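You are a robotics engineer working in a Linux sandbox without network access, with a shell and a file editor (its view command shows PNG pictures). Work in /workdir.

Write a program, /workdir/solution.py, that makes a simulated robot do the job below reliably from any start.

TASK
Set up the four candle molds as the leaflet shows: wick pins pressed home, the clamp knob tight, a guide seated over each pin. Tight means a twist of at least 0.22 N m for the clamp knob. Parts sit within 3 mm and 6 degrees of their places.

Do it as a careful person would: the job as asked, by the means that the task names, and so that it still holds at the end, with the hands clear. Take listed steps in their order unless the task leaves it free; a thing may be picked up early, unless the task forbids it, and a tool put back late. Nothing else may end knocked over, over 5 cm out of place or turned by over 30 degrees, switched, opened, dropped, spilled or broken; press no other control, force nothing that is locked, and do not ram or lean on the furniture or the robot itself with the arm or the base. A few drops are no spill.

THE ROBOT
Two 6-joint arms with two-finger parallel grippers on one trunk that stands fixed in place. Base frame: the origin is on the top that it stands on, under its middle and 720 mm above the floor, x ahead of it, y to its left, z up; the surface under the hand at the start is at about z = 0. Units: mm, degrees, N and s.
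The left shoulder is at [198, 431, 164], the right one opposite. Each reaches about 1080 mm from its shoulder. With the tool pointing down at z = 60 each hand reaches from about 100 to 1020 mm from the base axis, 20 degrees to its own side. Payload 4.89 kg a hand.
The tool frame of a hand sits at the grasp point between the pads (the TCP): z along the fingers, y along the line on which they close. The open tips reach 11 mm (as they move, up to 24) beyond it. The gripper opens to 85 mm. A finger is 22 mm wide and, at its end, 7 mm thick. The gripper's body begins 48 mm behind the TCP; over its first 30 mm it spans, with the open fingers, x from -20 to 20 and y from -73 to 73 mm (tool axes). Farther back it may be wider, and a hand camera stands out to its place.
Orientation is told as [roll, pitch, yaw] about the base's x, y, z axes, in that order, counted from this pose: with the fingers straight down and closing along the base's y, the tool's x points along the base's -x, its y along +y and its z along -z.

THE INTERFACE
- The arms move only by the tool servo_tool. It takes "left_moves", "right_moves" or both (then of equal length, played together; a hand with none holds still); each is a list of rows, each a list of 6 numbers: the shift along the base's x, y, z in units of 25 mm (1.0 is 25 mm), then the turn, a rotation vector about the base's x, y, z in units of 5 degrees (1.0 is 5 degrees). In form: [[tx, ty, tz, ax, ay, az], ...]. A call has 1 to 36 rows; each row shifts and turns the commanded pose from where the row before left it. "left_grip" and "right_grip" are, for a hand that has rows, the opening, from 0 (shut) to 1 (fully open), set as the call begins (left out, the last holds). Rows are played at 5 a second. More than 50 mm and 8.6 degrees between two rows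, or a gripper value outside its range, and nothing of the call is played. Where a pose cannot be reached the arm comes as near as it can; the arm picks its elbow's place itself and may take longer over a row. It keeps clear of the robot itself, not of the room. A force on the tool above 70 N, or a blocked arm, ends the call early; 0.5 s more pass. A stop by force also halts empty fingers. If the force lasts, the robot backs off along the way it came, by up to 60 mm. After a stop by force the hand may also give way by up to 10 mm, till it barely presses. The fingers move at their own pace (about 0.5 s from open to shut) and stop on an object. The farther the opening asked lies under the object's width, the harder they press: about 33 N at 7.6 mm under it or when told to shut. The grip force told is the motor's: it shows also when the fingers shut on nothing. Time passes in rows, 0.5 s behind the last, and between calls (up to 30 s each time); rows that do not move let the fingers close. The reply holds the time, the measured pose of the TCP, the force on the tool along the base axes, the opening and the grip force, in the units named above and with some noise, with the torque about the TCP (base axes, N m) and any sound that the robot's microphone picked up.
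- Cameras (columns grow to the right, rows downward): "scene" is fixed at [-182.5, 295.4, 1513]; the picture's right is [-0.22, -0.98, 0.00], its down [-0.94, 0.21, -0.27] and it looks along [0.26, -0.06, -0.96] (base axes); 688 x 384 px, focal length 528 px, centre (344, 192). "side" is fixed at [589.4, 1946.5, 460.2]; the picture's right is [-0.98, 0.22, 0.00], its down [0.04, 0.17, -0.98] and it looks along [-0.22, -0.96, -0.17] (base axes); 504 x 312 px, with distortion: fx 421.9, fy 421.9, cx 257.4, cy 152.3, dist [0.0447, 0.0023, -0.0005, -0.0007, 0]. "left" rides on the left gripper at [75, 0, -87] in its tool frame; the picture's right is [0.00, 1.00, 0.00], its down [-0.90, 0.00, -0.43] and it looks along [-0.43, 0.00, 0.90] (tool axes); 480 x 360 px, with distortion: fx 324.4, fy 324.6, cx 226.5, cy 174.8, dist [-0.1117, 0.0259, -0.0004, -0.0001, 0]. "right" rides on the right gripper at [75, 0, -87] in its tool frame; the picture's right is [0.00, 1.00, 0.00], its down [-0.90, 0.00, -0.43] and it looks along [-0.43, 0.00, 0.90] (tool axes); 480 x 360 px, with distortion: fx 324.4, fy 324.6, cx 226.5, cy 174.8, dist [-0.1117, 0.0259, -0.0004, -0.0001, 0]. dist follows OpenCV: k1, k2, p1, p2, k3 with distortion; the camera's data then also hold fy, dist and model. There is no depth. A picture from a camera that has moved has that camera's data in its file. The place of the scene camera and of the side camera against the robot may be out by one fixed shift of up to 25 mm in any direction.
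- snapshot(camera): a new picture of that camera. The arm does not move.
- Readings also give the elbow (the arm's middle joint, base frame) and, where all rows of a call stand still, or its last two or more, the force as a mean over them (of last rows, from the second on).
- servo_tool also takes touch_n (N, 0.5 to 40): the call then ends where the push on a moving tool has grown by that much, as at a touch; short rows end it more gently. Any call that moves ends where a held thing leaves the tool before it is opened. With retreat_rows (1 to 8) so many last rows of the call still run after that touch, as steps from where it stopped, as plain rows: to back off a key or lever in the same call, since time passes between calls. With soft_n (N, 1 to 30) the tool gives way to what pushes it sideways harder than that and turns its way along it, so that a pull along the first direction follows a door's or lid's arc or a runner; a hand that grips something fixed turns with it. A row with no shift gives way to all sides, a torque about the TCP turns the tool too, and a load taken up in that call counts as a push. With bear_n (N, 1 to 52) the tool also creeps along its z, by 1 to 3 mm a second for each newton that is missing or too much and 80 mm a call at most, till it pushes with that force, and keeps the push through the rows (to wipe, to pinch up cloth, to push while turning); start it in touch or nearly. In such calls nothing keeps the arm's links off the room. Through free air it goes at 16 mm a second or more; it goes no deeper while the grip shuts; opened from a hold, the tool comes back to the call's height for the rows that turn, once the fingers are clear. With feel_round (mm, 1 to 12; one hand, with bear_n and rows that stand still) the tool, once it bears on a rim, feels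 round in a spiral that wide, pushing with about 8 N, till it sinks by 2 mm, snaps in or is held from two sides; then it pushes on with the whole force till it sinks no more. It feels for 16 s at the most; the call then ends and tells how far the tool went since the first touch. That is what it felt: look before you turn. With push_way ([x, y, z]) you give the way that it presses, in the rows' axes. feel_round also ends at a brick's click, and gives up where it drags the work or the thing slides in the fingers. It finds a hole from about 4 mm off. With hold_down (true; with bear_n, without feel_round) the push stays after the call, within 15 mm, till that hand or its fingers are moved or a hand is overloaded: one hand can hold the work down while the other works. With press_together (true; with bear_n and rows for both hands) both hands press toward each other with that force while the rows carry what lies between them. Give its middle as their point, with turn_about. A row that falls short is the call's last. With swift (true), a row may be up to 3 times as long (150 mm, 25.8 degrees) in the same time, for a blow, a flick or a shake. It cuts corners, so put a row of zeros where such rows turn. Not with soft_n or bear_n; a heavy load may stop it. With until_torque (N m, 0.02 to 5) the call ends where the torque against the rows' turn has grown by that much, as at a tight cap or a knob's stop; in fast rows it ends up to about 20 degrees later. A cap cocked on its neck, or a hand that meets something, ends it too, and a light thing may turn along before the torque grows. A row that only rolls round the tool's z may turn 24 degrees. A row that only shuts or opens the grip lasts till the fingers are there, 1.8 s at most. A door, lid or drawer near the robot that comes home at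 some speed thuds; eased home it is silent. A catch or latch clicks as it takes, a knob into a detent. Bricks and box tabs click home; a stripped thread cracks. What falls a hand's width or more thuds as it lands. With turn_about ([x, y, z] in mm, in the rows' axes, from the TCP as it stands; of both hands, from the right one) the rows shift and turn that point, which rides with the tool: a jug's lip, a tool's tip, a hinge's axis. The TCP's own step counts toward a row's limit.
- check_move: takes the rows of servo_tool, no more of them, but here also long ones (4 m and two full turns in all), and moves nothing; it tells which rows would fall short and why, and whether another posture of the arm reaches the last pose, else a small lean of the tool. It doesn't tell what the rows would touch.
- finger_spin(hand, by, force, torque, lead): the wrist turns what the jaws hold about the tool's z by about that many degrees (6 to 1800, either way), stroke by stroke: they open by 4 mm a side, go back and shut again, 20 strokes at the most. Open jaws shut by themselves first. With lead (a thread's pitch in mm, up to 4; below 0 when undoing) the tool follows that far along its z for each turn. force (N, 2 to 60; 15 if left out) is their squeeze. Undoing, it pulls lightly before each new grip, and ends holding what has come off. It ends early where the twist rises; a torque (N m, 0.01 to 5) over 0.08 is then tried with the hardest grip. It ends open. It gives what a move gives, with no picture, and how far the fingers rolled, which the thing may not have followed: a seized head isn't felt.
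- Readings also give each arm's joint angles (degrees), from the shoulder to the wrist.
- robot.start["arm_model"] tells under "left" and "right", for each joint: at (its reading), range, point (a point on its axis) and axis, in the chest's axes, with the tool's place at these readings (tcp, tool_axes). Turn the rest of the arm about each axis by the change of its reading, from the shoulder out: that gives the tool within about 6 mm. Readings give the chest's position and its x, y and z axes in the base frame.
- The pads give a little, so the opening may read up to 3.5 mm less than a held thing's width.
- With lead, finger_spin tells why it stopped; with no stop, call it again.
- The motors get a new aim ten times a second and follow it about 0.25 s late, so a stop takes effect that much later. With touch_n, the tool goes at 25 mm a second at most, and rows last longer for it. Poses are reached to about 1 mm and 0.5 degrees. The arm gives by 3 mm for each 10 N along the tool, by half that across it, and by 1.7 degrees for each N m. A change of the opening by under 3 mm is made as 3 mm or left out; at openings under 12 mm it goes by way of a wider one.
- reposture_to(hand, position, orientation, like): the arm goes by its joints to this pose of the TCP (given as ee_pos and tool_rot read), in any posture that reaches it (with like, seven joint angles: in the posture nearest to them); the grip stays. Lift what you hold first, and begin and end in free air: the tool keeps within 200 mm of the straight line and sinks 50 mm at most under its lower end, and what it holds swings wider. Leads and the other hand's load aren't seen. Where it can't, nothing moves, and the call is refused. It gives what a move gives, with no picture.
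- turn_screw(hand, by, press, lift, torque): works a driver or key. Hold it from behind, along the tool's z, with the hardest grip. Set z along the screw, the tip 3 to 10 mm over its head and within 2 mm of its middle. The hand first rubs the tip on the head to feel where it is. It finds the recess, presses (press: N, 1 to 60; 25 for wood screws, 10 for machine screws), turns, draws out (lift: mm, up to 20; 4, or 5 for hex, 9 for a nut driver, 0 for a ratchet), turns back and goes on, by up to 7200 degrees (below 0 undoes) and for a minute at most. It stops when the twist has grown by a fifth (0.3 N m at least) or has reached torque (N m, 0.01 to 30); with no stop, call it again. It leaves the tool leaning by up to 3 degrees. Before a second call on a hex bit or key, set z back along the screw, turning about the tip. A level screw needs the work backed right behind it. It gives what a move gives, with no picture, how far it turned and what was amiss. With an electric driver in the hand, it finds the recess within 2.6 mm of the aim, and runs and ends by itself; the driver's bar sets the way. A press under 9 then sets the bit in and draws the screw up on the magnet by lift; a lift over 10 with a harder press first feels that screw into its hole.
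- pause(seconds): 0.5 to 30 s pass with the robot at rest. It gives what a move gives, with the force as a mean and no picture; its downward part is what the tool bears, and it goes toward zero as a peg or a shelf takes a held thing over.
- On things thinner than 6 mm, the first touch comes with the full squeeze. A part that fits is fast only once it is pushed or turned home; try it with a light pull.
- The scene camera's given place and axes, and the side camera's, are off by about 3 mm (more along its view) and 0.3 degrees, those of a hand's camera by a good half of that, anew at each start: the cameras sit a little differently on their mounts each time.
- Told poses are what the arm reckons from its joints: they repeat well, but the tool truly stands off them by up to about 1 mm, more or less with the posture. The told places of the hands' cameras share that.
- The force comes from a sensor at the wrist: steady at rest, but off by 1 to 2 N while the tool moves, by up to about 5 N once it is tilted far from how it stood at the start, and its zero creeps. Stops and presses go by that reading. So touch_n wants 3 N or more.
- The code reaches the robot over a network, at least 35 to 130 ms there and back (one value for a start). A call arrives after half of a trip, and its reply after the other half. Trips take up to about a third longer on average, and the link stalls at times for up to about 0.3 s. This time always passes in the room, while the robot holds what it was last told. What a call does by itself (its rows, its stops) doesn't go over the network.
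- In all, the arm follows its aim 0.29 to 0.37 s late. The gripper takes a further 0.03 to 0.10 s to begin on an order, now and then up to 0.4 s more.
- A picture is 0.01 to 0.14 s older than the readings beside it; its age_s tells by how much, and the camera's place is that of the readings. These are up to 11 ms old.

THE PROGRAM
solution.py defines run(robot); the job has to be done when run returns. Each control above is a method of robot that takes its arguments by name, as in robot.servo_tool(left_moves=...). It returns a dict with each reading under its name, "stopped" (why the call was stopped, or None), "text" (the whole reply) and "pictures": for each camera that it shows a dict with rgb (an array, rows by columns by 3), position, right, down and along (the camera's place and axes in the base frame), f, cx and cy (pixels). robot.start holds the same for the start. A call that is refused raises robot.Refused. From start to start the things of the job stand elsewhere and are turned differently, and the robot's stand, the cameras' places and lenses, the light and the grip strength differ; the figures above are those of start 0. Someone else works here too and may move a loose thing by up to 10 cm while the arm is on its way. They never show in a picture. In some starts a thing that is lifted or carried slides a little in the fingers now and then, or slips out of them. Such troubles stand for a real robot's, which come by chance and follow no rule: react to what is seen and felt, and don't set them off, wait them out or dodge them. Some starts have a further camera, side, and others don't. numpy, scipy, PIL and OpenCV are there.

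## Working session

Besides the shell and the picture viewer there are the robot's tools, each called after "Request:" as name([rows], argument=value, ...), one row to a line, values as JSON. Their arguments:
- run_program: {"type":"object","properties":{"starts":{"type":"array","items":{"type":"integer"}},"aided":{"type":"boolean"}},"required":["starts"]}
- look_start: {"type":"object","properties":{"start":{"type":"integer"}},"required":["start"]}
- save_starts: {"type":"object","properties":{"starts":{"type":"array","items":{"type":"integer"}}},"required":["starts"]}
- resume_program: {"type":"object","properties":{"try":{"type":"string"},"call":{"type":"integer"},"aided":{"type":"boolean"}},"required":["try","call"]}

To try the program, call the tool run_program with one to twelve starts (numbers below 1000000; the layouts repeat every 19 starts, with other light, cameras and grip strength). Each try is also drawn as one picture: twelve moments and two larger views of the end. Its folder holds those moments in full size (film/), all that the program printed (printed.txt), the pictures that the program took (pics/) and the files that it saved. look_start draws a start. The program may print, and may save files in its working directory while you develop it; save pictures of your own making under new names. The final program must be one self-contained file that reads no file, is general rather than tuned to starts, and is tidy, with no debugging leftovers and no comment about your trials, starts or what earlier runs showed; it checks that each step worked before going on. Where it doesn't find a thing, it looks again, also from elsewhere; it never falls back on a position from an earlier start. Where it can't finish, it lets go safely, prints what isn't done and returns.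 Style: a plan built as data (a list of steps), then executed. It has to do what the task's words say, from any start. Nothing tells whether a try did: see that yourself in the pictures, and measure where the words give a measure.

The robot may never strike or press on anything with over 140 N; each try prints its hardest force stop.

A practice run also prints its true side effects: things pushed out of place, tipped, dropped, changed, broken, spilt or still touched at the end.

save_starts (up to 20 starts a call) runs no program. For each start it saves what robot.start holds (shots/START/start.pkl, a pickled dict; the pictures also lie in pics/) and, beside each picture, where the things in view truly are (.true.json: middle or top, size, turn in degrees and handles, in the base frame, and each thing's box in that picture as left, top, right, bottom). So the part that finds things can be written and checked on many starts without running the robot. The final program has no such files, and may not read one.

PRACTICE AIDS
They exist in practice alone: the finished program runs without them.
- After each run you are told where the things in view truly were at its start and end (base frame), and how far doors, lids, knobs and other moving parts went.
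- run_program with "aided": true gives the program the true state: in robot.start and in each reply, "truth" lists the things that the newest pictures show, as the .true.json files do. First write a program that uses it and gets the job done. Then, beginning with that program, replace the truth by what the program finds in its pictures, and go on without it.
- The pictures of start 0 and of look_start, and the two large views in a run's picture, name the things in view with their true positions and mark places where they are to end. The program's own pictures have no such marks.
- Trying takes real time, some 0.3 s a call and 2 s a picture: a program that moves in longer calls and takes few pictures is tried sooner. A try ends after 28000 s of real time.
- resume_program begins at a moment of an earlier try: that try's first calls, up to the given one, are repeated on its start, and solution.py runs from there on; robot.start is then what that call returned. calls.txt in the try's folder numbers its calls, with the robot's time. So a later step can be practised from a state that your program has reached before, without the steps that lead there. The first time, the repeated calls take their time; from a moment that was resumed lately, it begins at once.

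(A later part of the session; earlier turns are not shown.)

```bash
cd /workdir; cat > dev/endsheet.py <<'E'
import sys,glob,cv2,numpy as np
tiles=[]
for d in sorted(glob.glob(f'/workdir/runs/{sys.argv[1]}_start*')):
    p=sorted(glob.glob(d+'/pics/*.png'),key=lambda p:int(p.split('/')[-1].split('_')[0]))[int(sys.argv[2]) if len(sys.argv)>2 else -1]
    im=cv2.imread(p)[::-1,::-1]; im=cv2.resize(np.ascontiguousarray(im),(440,330))
    cv2.putText(im,d.split('start')[1],(5,22),0,0.8,(0,255,255),2); tiles.append(im)
while len(tiles)%4: tiles.append(tiles[0]*0)
cv2.imwrite('/tmp/a.png',np.vstack([np.hstack(tiles[i:i+4]) for i in range(0,len(tiles),4)]))
E
python3 dev/endsheet.py 054; for d in runs/054_*; do echo -n "$(basename $d): "; grep -a finger_spin $d/calls.txt | awk '{printf "%s(%s) ",$1,$2}'; echo; done; sed -n 683,724p runs/054_start1012/calls.txt | awk '{printf "%s:%s:%s ",$1,$2,$4}'; ls runs/054_start1012/pics | grep png | awk -F_ '$1>670 && $1<740' | tr '\n' ' '
```

```text
054_start1001: 518(961.9) 519(1025.9) 520(1062.2) 521(1074.2) 
054_start1002: 539(988.6) 540(1053.0) 541(1078.4) 542(1091.0) 
054_start1003: 567(1064.1) 568(1128.9) 569(1165.0) 570(1177.3) 
054_start1004: 451(872.4) 452(938.9) 453(964.6) 454(977.3) 
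054_start1005: 516(984.1) 517(1050.0) 518(1085.0) 519(1097.0) 
054_start1006: 474(915.0) 475(978.0) 476(1013.3) 477(1025.6) 
054_start1007: 554(1019.7) 555(1084.0) 556(1118.4) 557(1130.0) 
054_start1008: 517(976.5) 518(1042.6) 519(1077.0) 520(1089.2) 
054_start1009: 544(1020.7) 545(1086.3) 546(1122.9) 547(1134.9) 
054_start1010: 507(978.1) 508(1042.3) 509(1077.0) 510(1089.7) 
054_start1011: 472(932.7) 473(1001.2) 474(1026.9) 475(1039.1) 
054_start1012: 683(1279.7) 684(1348.2) 685(1373.9) 686(1386.5) 720(1456.8) 721(1468.8) 
683:1279.7:finger_spin 684:1348.2:finger_spin 685:1373.9:finger_spin 686:1386.5:finger_spin 687:1388.2:servo_tool 688:1388.2:snapshot 689:1388.5:check_move 690:1390.6:servo_tool 691:1392.3:servo_tool 692:1392.4:snapshot 693:1392.6:check_move 694:1397.5:servo_tool 695:1397.6:snapshot 696:1397.8:check_move 697:1402.7:servo_tool 698:1402.7:snapshot 699:1403.0:check_move 700:1410.9:servo_tool 701:1411.0:check_move 702:1415.9:servo_tool 703:1417.0:servo_tool 704:1417.1:snapshot 705:1426.8:servo_tool 706:1426.9:check_move 707:1432.0:servo_tool 708:1432.1:snapshot 709:1433.6:servo_tool 710:1433.6:check_move 711:1436.2:servo_tool 712:1437.3:servo_tool 713:1438.5:servo_tool 714:1439.6:servo_tool 715:1439.6:snapshot 716:1441.1:servo_tool 717:1442.7:servo_tool 718:1442.7:check_move 719:1443.9:servo_tool 720:1456.8:finger_spin 721:1468.8:finger_spin 722:1470.5:servo_tool 723:1470.6:snapshot 724:1471.1:check_move 676_left.png 682_left.png 690_left.png 707_left.png 713_left.png 720_left.png 727_left.png 
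```

View /tmp/a.png

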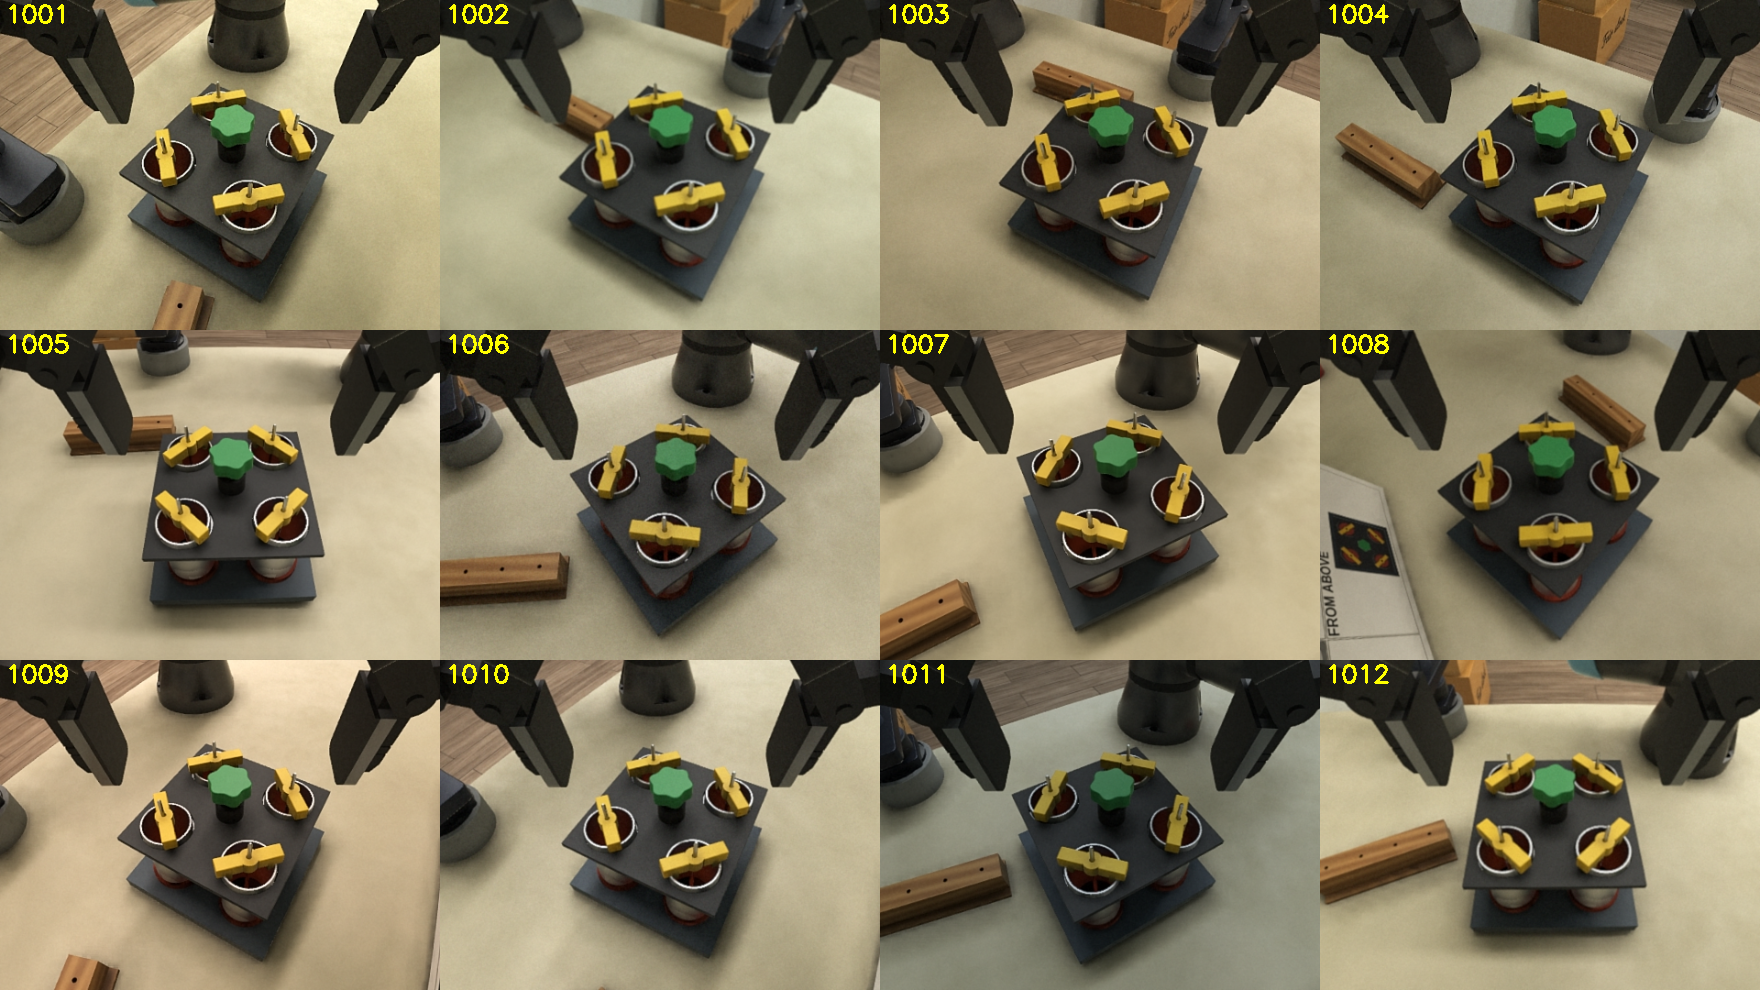

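Request:
run_program(starts=[2001,2002,2003,2004,2005,2006,2007,2009,2019,2021,2023,2025])

```text
start 2001: the program ran to its end; ended at 1343 s after 692 calls; force stops 0; side effects: none; picture: runs/055_start2001/film.png
truly, at the start (base frame, mm): mold base middle [270.0, 192.0, 62.0], turned -83.0 degrees; rubber seal middle [90.0, 233.0, 12.0], turned 50.0 degrees; mold tube middle [320.0, 455.0, 38.0], turned 9.0 degrees; pin guide middle [70.0, 92.0, 10.0], turned 116.0 degrees; rubber seal middle [340.0, 612.0, 12.0], turned -115.0 degrees; mold tube middle [446.0, 195.0, 38.0], turned -117.0 degrees; pin guide middle [382.0, 23.0, 10.0], turned 100.0 degrees; rubber seal middle [296.0, 365.0, 12.0], turned 86.0 degrees; mold tube middle [430.0, 524.0, 38.0], turned 150.0 degrees; pin guide middle [213.0, 362.0, 10.0], turned -48.0 degrees; rubber seal middle [233.0, 518.0, 12.0], turned -70.0 degrees; mold tube middle [83.0, 550.0, 38.0], turned -42.0 degrees; pin guide middle [436.0, -10.0, 10.0], turned 53.0 degrees; clamp plate middle [403.0, -256.0, 12.0], turned -17.0 degrees; wick pin middle [187.0, 23.0, 63.0], turned -54.0 degrees; wick pin middle [210.0, -10.0, 63.0], turned -54.0 degrees
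truly, at the end (base frame, mm): mold base middle [270.0, 193.0, 62.0], turned -83.0 degrees; rubber seal middle [224.0, 230.0, 23.0], turned 162.0 degrees; mold tube middle [224.0, 230.0, 63.0], turned 44.0 degrees; pin guide middle [224.0, 230.0, 103.0], turned -129.0 degrees; rubber seal middle [233.0, 146.0, 23.0], turned -63.0 degrees; mold tube middle [307.0, 240.0, 63.0], turned 158.0 degrees; pin guide middle [308.0, 240.0, 103.0], turned -38.0 degrees; rubber seal middle [307.0, 240.0, 23.0], turned -145.0 degrees; mold tube middle [233.0, 146.0, 63.0], turned -173.0 degrees; pin guide middle [318.0, 155.0, 103.0], turned 52.0 degrees; rubber seal middle [317.0, 156.0, 23.0], turned -170.0 degrees; mold tube middle [317.0, 155.0, 63.0], turned -35.0 degrees; pin guide middle [233.0, 146.0, 103.0], turned 142.0 degrees; clamp plate middle [270.0, 193.0, 101.0], turned 7.0 degrees; wick pin middle [307.0, 240.0, 74.0], turned 74.0 degrees; wick pin middle [224.0, 230.0, 74.0], turned 166.0 degrees
The four molds are set up.

start 2002: the program ran to its end; ended at 1513 s after 746 calls; force stops 0; side effects: none; picture: runs/055_start2002/film.png
truly, at the start (base frame, mm): mold base middle [217.0, 222.0, 62.0], turned 6.0 degrees; rubber seal middle [386.0, 134.0, 12.0], turned 132.0 degrees; mold tube middle [424.0, 313.0, 38.0], turned -179.0 degrees; pin guide middle [103.0, 38.0, 10.0], turned 15.0 degrees; rubber seal middle [202.0, 389.0, 12.0], turned -106.0 degrees; mold tube middle [212.0, 484.0, 38.0], turned 134.0 degrees; pin guide middle [426.0, 63.0, 10.0], turned 167.0 degrees; rubber seal middle [451.0, 433.0, 12.0], turned 17.0 degrees; mold tube middle [179.0, 681.0, 38.0], turned -170.0 degrees; pin guide middle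 [310.0, 72.0, 10.0], turned -68.0 degrees; rubber seal middle [334.0, 406.0, 12.0], turned 70.0 degrees; mold tube middle [400.0, 574.0, 38.0], turned -123.0 degrees; pin guide middle [367.0, -182.0, 10.0], turned -112.0 degrees; clamp plate middle [98.0, -207.0, 12.0], turned -18.0 degrees; clamp knob middle [30.0, 115.0, 13.0], turned 158.0 degrees; leaflet middle [639.0, 117.0, 133.0], turned -95.0 degrees
truly, at the end (base frame, mm): mold base middle [243.0, 185.0, 62.0], turned 2.0 degrees; rubber seal middle [284.0, 229.0, 23.0], turned -61.0 degrees; mold tube middle [284.0, 229.0, 63.0], turned 78.0 degrees; pin guide middle [287.0, 144.0, 103.0], turned 47.0 degrees; rubber seal middle [287.0, 144.0, 23.0], turned 89.0 degrees; mold tube middle [287.0, 144.0, 63.0], turned -148.0 degrees; pin guide middle [284.0, 228.0, 103.0], turned -44.0 degrees; rubber seal middle [203.0, 141.0, 23.0], turned 94.0 degrees; mold tube middle [202.0, 141.0, 63.0], turned 162.0 degrees; pin guide middle [200.0, 226.0, 103.0], turned 47.0 degrees; rubber seal middle [200.0, 226.0, 23.0], turned -49.0 degrees; mold tube middle [200.0, 226.0, 63.0], turned -90.0 degrees; pin guide middle [202.0, 141.0, 103.0], turned -43.0 degrees; clamp plate middle [243.0, 184.0, 101.0], turned 2.0 degrees; wick pin middle [284.0, 229.0, 74.0], turned 46.0 degrees; wick pin middle [200.0, 226.0, 74.0], turned -20.0 degrees
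The four molds are set up.

start 2003: the program ran to its end; ended at 1727 s after 857 calls; force stops 0; side effects: none; picture: runs/055_start2003/film.png
truly, at the start (base frame, mm): mold base middle [362.0, 0.0, 62.0], turned 179.0 degrees; rubber seal middle [106.0, 160.0, 12.0], turned 137.0 degrees; mold tube middle [274.0, 140.0, 38.0], turned -97.0 degrees; pin guide middle [330.0, -295.0, 10.0], turned 137.0 degrees; rubber seal middle [180.0, 41.0, 12.0], turned 116.0 degrees; mold tube middle [398.0, 179.0, 38.0], turned -91.0 degrees; pin guide middle [312.0, -167.0, 10.0], turned -117.0 degrees; rubber seal middle [179.0, 282.0, 12.0], turned -110.0 degrees; mold tube middle [314.0, 273.0, 38.0], turned 155.0 degrees; pin guide middle [201.0, -46.0, 10.0], turned 168.0 degrees; rubber seal middle [201.0, 435.0, 12.0], turned -98.0 degrees; mold tube middle [362.0, 442.0, 38.0], turned 97.0 degrees; pin guide middle [381.0, -214.0, 10.0], turned 142.0 degrees; clamp plate middle [265.0, -448.0, 12.0], turned 23.0 degrees; wick pin middle [142.0, -126.0, 63.0], turned -73.0 degrees; wick pin middle [154.0, -164.0, 63.0], turned -73.0 degrees
truly, at the end (base frame, mm): mold base middle [362.0, 0.0, 62.0], turned 179.0 degrees; rubber seal middle [321.0, 43.0, 23.0], turned -118.0 degrees; mold tube middle [403.0, -43.0, 63.0], turned -101.0 degrees; pin guide middle [403.0, -43.0, 103.0], turned 44.0 degrees; rubber seal middle [405.0, 41.0, 23.0], turned -95.0 degrees; mold tube middle [405.0, 42.0, 63.0], turned -167.0 degrees; pin guide middle [322.0, 42.0, 103.0], turned -136.0 degrees; rubber seal middle [319.0, -42.0, 23.0], turned -143.0 degrees; mold tube middle [322.0, 43.0, 63.0], turned -117.0 degrees; pin guide middle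 [405.0, 41.0, 103.0], turned 134.0 degrees; rubber seal middle [403.0, -43.0, 23.0], turned -25.0 degrees; mold tube middle [318.0, -42.0, 63.0], turned 125.0 degrees; pin guide middle [318.0, -42.0, 103.0], turned -46.0 degrees; clamp plate middle [362.0, 0.0, 101.0], turned 89.0 degrees; wick pin middle [405.0, 41.0, 74.0], turned 20.0 degrees; wick pin middle [321.0, 43.0, 74.0], turned 110.0 degrees
stand mold tube 2: the mold tube has left the left hand
seat pin guide 4: the pin guide has left the right hand
The four molds are set up.

start 2004: the program ran to its end; ended at 1430 s after 653 calls; force stops 0; side effects: none; picture: runs/055_start2004/film.png
truly, at the start (base frame, mm): mold base middle [275.0, 200.0, 62.0], turned -90.0 degrees; rubber seal middle [464.0, 94.0, 12.0], turned 83.0 degrees; mold tube middle [116.0, 600.0, 38.0], turned -79.0 degrees; pin guide middle [141.0, -115.0, 10.0], turned -62.0 degrees; rubber seal middle [214.0, 443.0, 12.0], turned -8.0 degrees; mold tube middle [134.0, 255.0, 38.0], turned -95.0 degrees; pin guide middle [72.0, 155.0, 10.0], turned -165.0 degrees; rubber seal middle [342.0, 533.0, 12.0], turned 97.0 degrees; mold tube middle [301.0, 447.0, 38.0], turned -152.0 degrees; pin guide middle [439.0, 285.0, 10.0], turned 174.0 degrees; rubber seal middle [317.0, 684.0, 12.0], turned -116.0 degrees; mold tube middle [415.0, 362.0, 38.0], turned 103.0 degrees; pin guide middle [587.0, -41.0, 10.0], turned -75.0 degrees; clamp plate middle [203.0, -273.0, 12.0], turned 167.0 degrees; wick pin middle [263.0, 16.0, 63.0], turned -79.0 degrees; wick pin middle [271.0, -24.0, 63.0], turned -79.0 degrees
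truly, at the end (base frame, mm): mold base middle [275.0, 200.0, 62.0], turned -90.0 degrees; rubber seal middle [317.0, 242.0, 23.0], turned -157.0 degrees; mold tube middle [317.0, 158.0, 63.0], turned 147.0 degrees; pin guide middle [233.0, 158.0, 103.0], turned 134.0 degrees; rubber seal middle [317.0, 158.0, 23.0], turned 97.0 degrees; mold tube middle [232.0, 242.0, 63.0], turned 148.0 degrees; pin guide middle [233.0, 242.0, 103.0], turned -134.0 degrees; rubber seal middle [233.0, 242.0, 23.0], turned 125.0 degrees; mold tube middle [233.0, 158.0, 63.0], turned -107.0 degrees; pin guide middle [318.0, 242.0, 103.0], turned 135.0 degrees; rubber seal middle [233.0, 158.0, 23.0], turned -101.0 degrees; mold tube middle [318.0, 242.0, 63.0], turned -1.0 degrees; pin guide middle [317.0, 158.0, 103.0], turned 45.0 degrees; clamp plate middle [275.0, 200.0, 101.0], turned -180.0 degrees; wick pin middle [317.0, 242.0, 74.0], turned 66.0 degrees; wick pin middle [233.0, 242.0, 74.0], turned -23.0 degrees
The four molds are set up.

start 2005: the program ran to its end; ended at 1460 s after 700 calls; force stops 0; side effects: none; picture: runs/055_start2005/film.png
truly, at the start (base frame, mm): mold base middle [276.0, -112.0, 62.0], turned -90.0 degrees; rubber seal middle [89.0, -100.0, 12.0], turned -80.0 degrees; mold tube middle [414.0, 261.0, 38.0], turned 154.0 degrees; pin guide middle [202.0, -270.0, 10.0], turned 109.0 degrees; rubber seal middle [67.0, 292.0, 12.0], turned 153.0 degrees; mold tube middle [415.0, -185.0, 38.0], turned 93.0 degrees; pin guide middle [-7.0, -280.0, 10.0], turned -142.0 degrees; rubber seal middle [299.0, 83.0, 12.0], turned -14.0 degrees; mold tube middle [459.0, 169.0, 38.0], turned 79.0 degrees; pin guide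 middle [361.0, -284.0, 10.0], turned 88.0 degrees; rubber seal middle [244.0, 223.0, 12.0], turned -177.0 degrees; mold tube middle [279.0, 377.0, 38.0], turned 23.0 degrees; pin guide middle [12.0, -198.0, 10.0], turned 64.0 degrees; clamp plate middle [219.0, -594.0, 12.0], turned -108.0 degrees; clamp knob middle [490.0, -329.0, 13.0], turned -26.0 degrees; pillar candle middle [690.0, -600.0, 60.0], turned -90.0 degrees
truly, at the end (base frame, mm): mold base middle [276.0, -113.0, 62.0], turned -90.0 degrees; rubber seal middle [234.0, -71.0, 23.0], turned 146.0 degrees; mold tube middle [235.0, -155.0, 63.0], turned -160.0 degrees; pin guide middle [233.0, -71.0, 103.0], turned -134.0 degrees; rubber seal middle [318.0, -155.0, 23.0], turned 17.0 degrees; mold tube middle [318.0, -70.0, 63.0], turned 139.0 degrees; pin guide middle [319.0, -154.0, 103.0], turned 45.0 degrees; rubber seal middle [318.0, -70.0, 23.0], turned 7.0 degrees; mold tube middle [233.0, -71.0, 63.0], turned 80.0 degrees; pin guide middle [318.0, -70.0, 103.0], turned -45.0 degrees; rubber seal middle [234.0, -155.0, 23.0], turned -70.0 degrees; mold tube middle [319.0, -154.0, 63.0], turned -51.0 degrees; pin guide middle [234.0, -155.0, 103.0], turned 136.0 degrees; clamp plate middle [276.0, -113.0, 101.0], turned 0.0 degrees; wick pin middle [234.0, -71.0, 74.0], turned 115.0 degrees; wick pin middle [319.0, -155.0, 74.0], turned 46.0 degrees
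seat rubber seal 1: the rubber seal is not where it should be
The four molds are set up.

start 2006: the program ran to its end; ended at 1303 s after 597 calls; force stops 0; side effects: none; picture: runs/055_start2006/film.png
truly, at the start (base frame, mm): mold base middle [289.0, -183.0, 62.0], turned -95.0 degrees; rubber seal middle [200.0, -18.0, 12.0], turned -114.0 degrees; mold tube middle [166.0, 87.0, 38.0], turned -67.0 degrees; pin guide middle [426.0, -319.0, 10.0], turned 137.0 degrees; rubber seal middle [311.0, 121.0, 12.0], turned -33.0 degrees; mold tube middle [98.0, -124.0, 38.0], turned 73.0 degrees; pin guide middle [518.0, -542.0, 10.0], turned -20.0 degrees; rubber seal middle [228.0, 301.0, 12.0], turned 152.0 degrees; mold tube middle [22.0, 124.0, 38.0], turned 178.0 degrees; pin guide middle [369.0, -424.0, 10.0], turned -155.0 degrees; rubber seal middle [439.0, 221.0, 12.0], turned 65.0 degrees; mold tube middle [317.0, 305.0, 38.0], turned -177.0 degrees; pin guide middle [466.0, -447.0, 10.0], turned 137.0 degrees; clamp plate middle [191.0, -681.0, 12.0], turned -96.0 degrees; wick pin middle [288.0, -437.0, 63.0], turned -95.0 degrees; wick pin middle [284.0, -477.0, 63.0], turned -95.0 degrees
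truly, at the end (base frame, mm): mold base middle [289.0, -183.0, 62.0], turned -95.0 degrees; rubber seal middle [250.0, -137.0, 23.0], turned 107.0 degrees; mold tube middle [243.0, -222.0, 63.0], turned 79.0 degrees; pin guide middle [250.0, -137.0, 103.0], turned -140.0 degrees; rubber seal middle [243.0, -222.0, 23.0], turned 67.0 degrees; mold tube middle [250.0, -138.0, 63.0], turned -141.0 degrees; pin guide middle [333.0, -145.0, 103.0], turned 130.0 degrees; rubber seal middle [334.0, -145.0, 23.0], turned 178.0 degrees; mold tube middle [326.0, -229.0, 63.0], turned -127.0 degrees; pin guide middle [242.0, -222.0, 103.0], turned -50.0 degrees; rubber seal middle [326.0, -229.0, 23.0], turned 61.0 degrees; mold tube middle [334.0, -144.0, 63.0], turned -94.0 degrees; pin guide middle [326.0, -229.0, 103.0], turned -140.0 degrees; clamp plate middle [288.0, -183.0, 101.0], turned -5.0 degrees; wick pin middle [334.0, -145.0, 74.0], turned -2.0 degrees; wick pin middle [243.0, -222.0, 74.0], turned 66.0 degrees
The four molds are set up.

start 2007: the program ran to its end; ended at 1521 s after 721 calls; force stops 0; side effects: none; picture: runs/055_start2007/film.png
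truly, at the start (base frame, mm): mold base middle [265.0, 235.0, 62.0], turned -86.0 degrees; rubber seal middle [327.0, 86.0, 12.0], turned 140.0 degrees; mold tube middle [513.0, 557.0, 38.0], turned -20.0 degrees; pin guide middle [369.0, -155.0, 10.0], turned -99.0 degrees; rubber seal middle [407.0, 308.0, 12.0], turned 7.0 degrees; mold tube middle [204.0, 483.0, 38.0], turned -112.0 degrees; pin guide middle [397.0, 184.0, 10.0], turned 66.0 degrees; rubber seal middle [141.0, 637.0, 12.0], turned 94.0 degrees; mold tube middle [436.0, 394.0, 38.0], turned -54.0 degrees; pin guide middle [495.0, -152.0, 10.0], turned 139.0 degrees; rubber seal middle [325.0, 712.0, 12.0], turned -24.0 degrees; mold tube middle [304.0, 520.0, 38.0], turned 39.0 degrees; pin guide middle [130.0, -16.0, 10.0], turned -58.0 degrees; clamp plate middle [203.0, -248.0, 12.0], turned -168.0 degrees; clamp knob middle [401.0, 34.0, 13.0], turned 99.0 degrees; leaflet middle [640.0, 125.0, 133.0], turned -83.0 degrees
truly, at the end (base frame, mm): mold base middle [276.0, 217.0, 62.0], turned -88.0 degrees; rubber seal middle [233.0, 257.0, 23.0], turned 36.0 degrees; mold tube middle [235.0, 173.0, 63.0], turned 27.0 degrees; pin guide middle [233.0, 258.0, 103.0], turned 46.0 degrees; rubber seal middle [317.0, 260.0, 23.0], turned 173.0 degrees; mold tube middle [319.0, 176.0, 63.0], turned -6.0 degrees; pin guide middle [319.0, 175.0, 103.0], turned -133.0 degrees; rubber seal middle [320.0, 176.0, 23.0], turned 6.0 degrees; mold tube middle [317.0, 260.0, 63.0], turned -173.0 degrees; pin guide middle [235.0, 173.0, 103.0], turned -43.0 degrees; rubber seal middle [235.0, 173.0, 23.0], turned -7.0 degrees; mold tube middle [233.0, 258.0, 63.0], turned 70.0 degrees; pin guide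 middle [317.0, 261.0, 103.0], turned 137.0 degrees; clamp plate middle [276.0, 217.0, 101.0], turned -178.0 degrees; wick pin middle [317.0, 260.0, 74.0], turned 46.0 degrees; wick pin middle [233.0, 258.0, 74.0], turned -19.0 degrees
seat pin guide 4: the pin guide has to be taken another way
The four molds are set up.

start 2009: the program ran to its end; ended at 1400 s after 697 calls; force stops 0; side effects: none; picture: runs/055_start2009/film.png
truly, at the start (base frame, mm): mold base middle [275.0, 0.0, 62.0], turned -90.0 degrees; rubber seal middle [445.0, 99.0, 12.0], turned 20.0 degrees; mold tube middle [365.0, -231.0, 38.0], turned -96.0 degrees; pin guide middle [582.0, -341.0, 10.0], turned -151.0 degrees; rubber seal middle [127.0, -6.0, 12.0], turned 112.0 degrees; mold tube middle [299.0, 341.0, 26.0], turned -104.0 degrees; pin guide middle [437.0, -334.0, 10.0], turned -41.0 degrees; rubber seal middle [243.0, 196.0, 12.0], turned 100.0 degrees; mold tube middle [395.0, 207.0, 38.0], turned 95.0 degrees; pin guide middle [132.0, -141.0, 10.0], turned -107.0 degrees; rubber seal middle [429.0, 468.0, 12.0], turned -53.0 degrees; mold tube middle [291.0, 392.0, 38.0], turned 152.0 degrees; pin guide middle [472.0, -79.0, 10.0], turned -134.0 degrees; clamp plate middle [276.0, -484.0, 12.0], turned 48.0 degrees; wick pin middle [229.0, -145.0, 63.0], turned -93.0 degrees; wick pin middle [225.0, -225.0, 63.0], turned -93.0 degrees
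truly, at the end (base frame, mm): mold base middle [275.0, 0.0, 62.0], turned -90.0 degrees; rubber seal middle [317.0, 42.0, 23.0], turned 139.0 degrees; mold tube middle [233.0, 43.0, 63.0], turned -27.0 degrees; pin guide middle [317.0, -42.0, 103.0], turned 45.0 degrees; rubber seal middle [233.0, 43.0, 23.0], turned -82.0 degrees; mold tube middle [317.0, -43.0, 63.0], turned -54.0 degrees; pin guide middle [233.0, -43.0, 103.0], turned 135.0 degrees; rubber seal middle [232.0, -42.0, 23.0], turned -156.0 degrees; mold tube middle [317.0, 43.0, 63.0], turned 3.0 degrees; pin guide middle [233.0, 43.0, 103.0], turned -135.0 degrees; rubber seal middle [317.0, -42.0, 23.0], turned -82.0 degrees; mold tube middle [233.0, -43.0, 63.0], turned -89.0 degrees; pin guide middle [317.0, 42.0, 103.0], turned -45.0 degrees; clamp plate middle [275.0, 0.0, 101.0], turned -180.0 degrees; wick pin middle [317.0, 42.0, 74.0], turned 24.0 degrees; wick pin middle [233.0, -43.0, 74.0], turned 24.0 degrees
stand mold tube 2: the mold tube is not where it should be
stand mold tube 4: the mold tube is not where it should be
The four molds are set up.

start 2019: the program ran to its end; ended at 1559 s after 821 calls; force stops 0; side effects: none; picture: runs/055_start2019/film.png
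truly, at the start (base frame, mm): mold base middle [275.0, 200.0, 62.0], turned -90.0 degrees; rubber seal middle [402.0, 52.0, 12.0], turned -120.0 degrees; mold tube middle [121.0, 306.0, 38.0], turned -112.0 degrees; pin guide middle [29.0, 90.0, 10.0], turned -131.0 degrees; rubber seal middle [182.0, 427.0, 12.0], turned 16.0 degrees; mold tube middle [445.0, 486.0, 38.0], turned -28.0 degrees; pin guide middle [426.0, 187.0, 10.0], turned 35.0 degrees; rubber seal middle [272.0, 578.0, 12.0], turned 46.0 degrees; mold tube middle [410.0, 638.0, 38.0], turned 16.0 degrees; pin guide middle [201.0, 348.0, 10.0], turned -22.0 degrees; rubber seal middle [143.0, 513.0, 12.0], turned -16.0 degrees; mold tube middle [303.0, 438.0, 38.0], turned -121.0 degrees; pin guide middle [471.0, -113.0, 10.0], turned -76.0 degrees; clamp plate middle [98.0, -216.0, 12.0], turned -178.0 degrees; wick pin middle [257.0, 57.0, 63.0], turned -67.0 degrees; wick pin middle [272.0, 20.0, 63.0], turned -67.0 degrees
truly, at the end (base frame, mm): mold base middle [275.0, 200.0, 62.0], turned -90.0 degrees; rubber seal middle [316.0, 243.0, 23.0], turned -77.0 degrees; mold tube middle [316.0, 158.0, 63.0], turned 53.0 degrees; pin guide middle [316.0, 158.0, 103.0], turned -136.0 degrees; rubber seal middle [317.0, 158.0, 23.0], turned 9.0 degrees; mold tube middle [232.0, 243.0, 63.0], turned 17.0 degrees; pin guide middle [316.0, 243.0, 103.0], turned -45.0 degrees; rubber seal middle [232.0, 243.0, 23.0], turned 63.0 degrees; mold tube middle [232.0, 158.0, 63.0], turned 46.0 degrees; pin guide middle [232.0, 158.0, 103.0], turned 134.0 degrees; rubber seal middle [232.0, 158.0, 23.0], turned -30.0 degrees; mold tube middle [317.0, 243.0, 63.0], turned 104.0 degrees; pin guide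 middle [232.0, 242.0, 103.0], turned -135.0 degrees; clamp plate middle [274.0, 200.0, 101.0], turned 180.0 degrees; wick pin middle [316.0, 243.0, 74.0], turned -109.0 degrees; wick pin middle [232.0, 243.0, 74.0], turned -20.0 degrees
seat rubber seal 1: the rubber seal is not where it should be
The four molds are set up.

start 2021: the program ran to its end; ended at 1579 s after 771 calls; force stops 0; side effects: none; picture: runs/055_start2021/film.png
truly, at the start (base frame, mm): mold base middle [217.0, 222.0, 62.0], turned 6.0 degrees; rubber seal middle [386.0, 134.0, 12.0], turned 132.0 degrees; mold tube middle [424.0, 313.0, 38.0], turned -179.0 degrees; pin guide middle [103.0, 38.0, 10.0], turned 15.0 degrees; rubber seal middle [202.0, 389.0, 12.0], turned -106.0 degrees; mold tube middle [212.0, 484.0, 38.0], turned 134.0 degrees; pin guide middle [426.0, 63.0, 10.0], turned 167.0 degrees; rubber seal middle [451.0, 433.0, 12.0], turned 17.0 degrees; mold tube middle [179.0, 681.0, 38.0], turned -170.0 degrees; pin guide middle [310.0, 72.0, 10.0], turned -68.0 degrees; rubber seal middle [334.0, 406.0, 12.0], turned 70.0 degrees; mold tube middle [400.0, 574.0, 38.0], turned -123.0 degrees; pin guide middle [367.0, -182.0, 10.0], turned -112.0 degrees; clamp plate middle [98.0, -207.0, 12.0], turned -18.0 degrees; wick pin middle [212.0, 56.0, 63.0], turned -90.0 degrees; wick pin middle [211.0, 16.0, 63.0], turned -90.0 degrees
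truly, at the end (base frame, mm): mold base middle [244.0, 185.0, 62.0], turned 2.0 degrees; rubber seal middle [285.0, 228.0, 23.0], turned -46.0 degrees; mold tube middle [285.0, 228.0, 63.0], turned 79.0 degrees; pin guide middle [288.0, 143.0, 103.0], turned 47.0 degrees; rubber seal middle [288.0, 144.0, 23.0], turned 90.0 degrees; mold tube middle [288.0, 144.0, 63.0], turned -148.0 degrees; pin guide middle [285.0, 229.0, 103.0], turned -43.0 degrees; rubber seal middle [203.0, 141.0, 23.0], turned 94.0 degrees; mold tube middle [203.0, 141.0, 63.0], turned 162.0 degrees; pin guide middle [201.0, 226.0, 103.0], turned 46.0 degrees; rubber seal middle [201.0, 226.0, 23.0], turned -48.0 degrees; mold tube middle [201.0, 226.0, 63.0], turned 21.0 degrees; pin guide middle [203.0, 142.0, 103.0], turned -43.0 degrees; clamp plate middle [244.0, 185.0, 101.0], turned 1.0 degrees; wick pin middle [285.0, 228.0, 74.0], turned 47.0 degrees; wick pin middle [201.0, 226.0, 74.0], turned -20.0 degrees
stand mold tube 2: the mold tube is not where it should be
The four molds are set up.

start 2023: the program ran to its end; ended at 1408 s after 696 calls; force stops 0; side effects: none; picture: runs/055_start2023/film.png
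truly, at the start (base frame, mm): mold base middle [275.0, 200.0, 62.0], turned -90.0 degrees; rubber seal middle [464.0, 94.0, 12.0], turned 83.0 degrees; mold tube middle [116.0, 600.0, 38.0], turned -79.0 degrees; pin guide middle [141.0, -115.0, 10.0], turned -62.0 degrees; rubber seal middle [214.0, 443.0, 12.0], turned -8.0 degrees; mold tube middle [134.0, 255.0, 38.0], turned -95.0 degrees; pin guide middle [72.0, 155.0, 10.0], turned -165.0 degrees; rubber seal middle [342.0, 533.0, 12.0], turned 97.0 degrees; mold tube middle [301.0, 448.0, 38.0], turned -152.0 degrees; pin guide middle [439.0, 285.0, 10.0], turned 174.0 degrees; rubber seal middle [316.0, 684.0, 12.0], turned -116.0 degrees; mold tube middle [415.0, 362.0, 38.0], turned 103.0 degrees; pin guide middle [587.0, -41.0, 10.0], turned -75.0 degrees; clamp plate middle [203.0, -273.0, 12.0], turned 167.0 degrees; wick pin middle [263.0, 16.0, 63.0], turned -79.0 degrees; wick pin middle [271.0, -24.0, 63.0], turned -79.0 degrees
truly, at the end (base frame, mm): mold base middle [275.0, 200.0, 62.0], turned -90.0 degrees; rubber seal middle [317.0, 241.0, 23.0], turned -157.0 degrees; mold tube middle [317.0, 157.0, 63.0], turned 163.0 degrees; pin guide middle [233.0, 157.0, 103.0], turned 135.0 degrees; rubber seal middle [317.0, 158.0, 23.0], turned -129.0 degrees; mold tube middle [233.0, 243.0, 63.0], turned 146.0 degrees; pin guide middle [233.0, 242.0, 103.0], turned -136.0 degrees; rubber seal middle [233.0, 242.0, 23.0], turned -145.0 degrees; mold tube middle [233.0, 157.0, 63.0], turned -107.0 degrees; pin guide middle [318.0, 242.0, 103.0], turned 135.0 degrees; rubber seal middle [233.0, 157.0, 23.0], turned -101.0 degrees; mold tube middle [318.0, 242.0, 63.0], turned -1.0 degrees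; pin guide middle [317.0, 157.0, 103.0], turned 45.0 degrees; clamp plate middle [275.0, 200.0, 101.0], turned 180.0 degrees; wick pin middle [317.0, 241.0, 74.0], turned 65.0 degrees; wick pin middle [233.0, 242.0, 74.0], turned -20.0 degrees
seat rubber seal 2: the rubber seal is not where it should be
The four molds are set up.

start 2025: the program ran to its end; ended at 1286 s after 619 calls; force stops 0; side effects: none; picture: runs/055_start2025/film.png
truly, at the start (base frame, mm): mold base middle [289.0, -183.0, 62.0], turned -95.0 degrees; rubber seal middle [200.0, -18.0, 12.0], turned -114.0 degrees; mold tube middle [166.0, 87.0, 38.0], turned -67.0 degrees; pin guide middle [426.0, -319.0, 10.0], turned 137.0 degrees; rubber seal middle [311.0, 121.0, 12.0], turned -33.0 degrees; mold tube middle [98.0, -124.0, 38.0], turned 73.0 degrees; pin guide middle [518.0, -542.0, 10.0], turned -20.0 degrees; rubber seal middle [228.0, 301.0, 12.0], turned 152.0 degrees; mold tube middle [22.0, 124.0, 38.0], turned 178.0 degrees; pin guide middle [369.0, -424.0, 10.0], turned -155.0 degrees; rubber seal middle [439.0, 221.0, 12.0], turned 65.0 degrees; mold tube middle [317.0, 305.0, 38.0], turned -177.0 degrees; pin guide middle [466.0, -447.0, 10.0], turned 137.0 degrees; clamp plate middle [191.0, -681.0, 12.0], turned -96.0 degrees; wick pin middle [288.0, -437.0, 63.0], turned -95.0 degrees; wick pin middle [284.0, -477.0, 63.0], turned -95.0 degrees
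truly, at the end (base frame, mm): mold base middle [289.0, -183.0, 62.0], turned -95.0 degrees; rubber seal middle [250.0, -138.0, 23.0], turned 106.0 degrees; mold tube middle [243.0, -222.0, 63.0], turned 79.0 degrees; pin guide middle [249.0, -138.0, 103.0], turned -140.0 degrees; rubber seal middle [243.0, -221.0, 23.0], turned 67.0 degrees; mold tube middle [250.0, -138.0, 63.0], turned -142.0 degrees; pin guide middle [333.0, -145.0, 103.0], turned 130.0 degrees; rubber seal middle [334.0, -145.0, 23.0], turned 178.0 degrees; mold tube middle [326.0, -229.0, 63.0], turned -127.0 degrees; pin guide middle [242.0, -222.0, 103.0], turned -50.0 degrees; rubber seal middle [327.0, -229.0, 23.0], turned 61.0 degrees; mold tube middle [334.0, -144.0, 63.0], turned -94.0 degrees; pin guide middle [327.0, -229.0, 103.0], turned -140.0 degrees; clamp plate middle [288.0, -183.0, 101.0], turned -5.0 degrees; wick pin middle [334.0, -145.0, 74.0], turned -1.0 degrees; wick pin middle [243.0, -221.0, 74.0], turned 63.0 degrees
The four molds are set up.
```

```bash
cd /workdir; python3 dev/endsheet.py 055; md5sum solution.py dev/final_a.py runs/055_start2025/solution.py; echo "slips:"; grep -a -c 'has left the' runs/05[45]_*/printed.txt | grep -v ':0'; echo "not where:"; grep -a -l -E 'not where it should be|another way' runs/05[45]_*/printed.txt | wc -l; grep -a -L 'The four molds are set up' runs/05[45]_*/printed.txt
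```

```text
6317e7f3425354ab38619abd2d3c709f  solution.py
6317e7f3425354ab38619abd2d3c709f  dev/final_a.py
6317e7f3425354ab38619abd2d3c709f  runs/055_start2025/solution.py
slips:
runs/054_start1003/printed.txt:1
runs/054_start1012/printed.txt:2
runs/055_start2003/printed.txt:2
not where:
10
```

View /tmp/a.png

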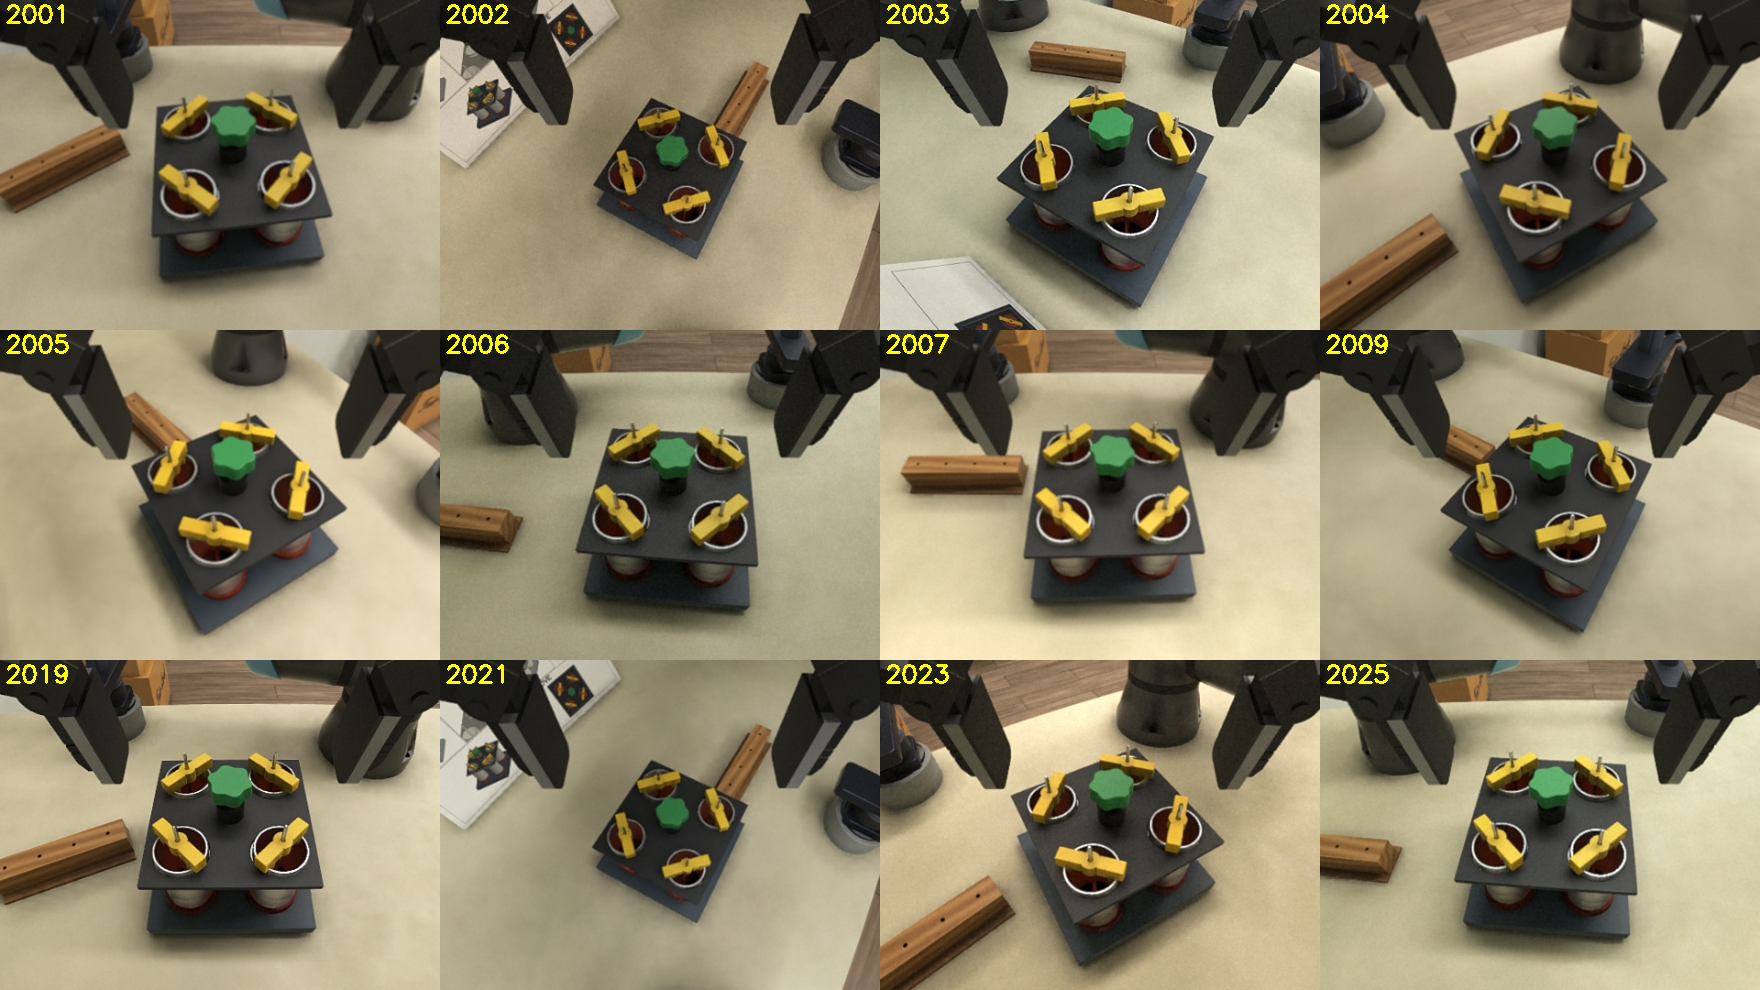

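```bash
cd /workdir && md5sum solution.py dev/final_a.py && python3 -m py_compile solution.py && wc -l solution.py && grep -nE "open\(|truth|pickle|imwrite|\.save\(|np\.load" solution.py | head
```

```text
6317e7f3425354ab38619abd2d3c709f  solution.py
6317e7f3425354ab38619abd2d3c709f  dev/final_a.py
2654 solution.py
```

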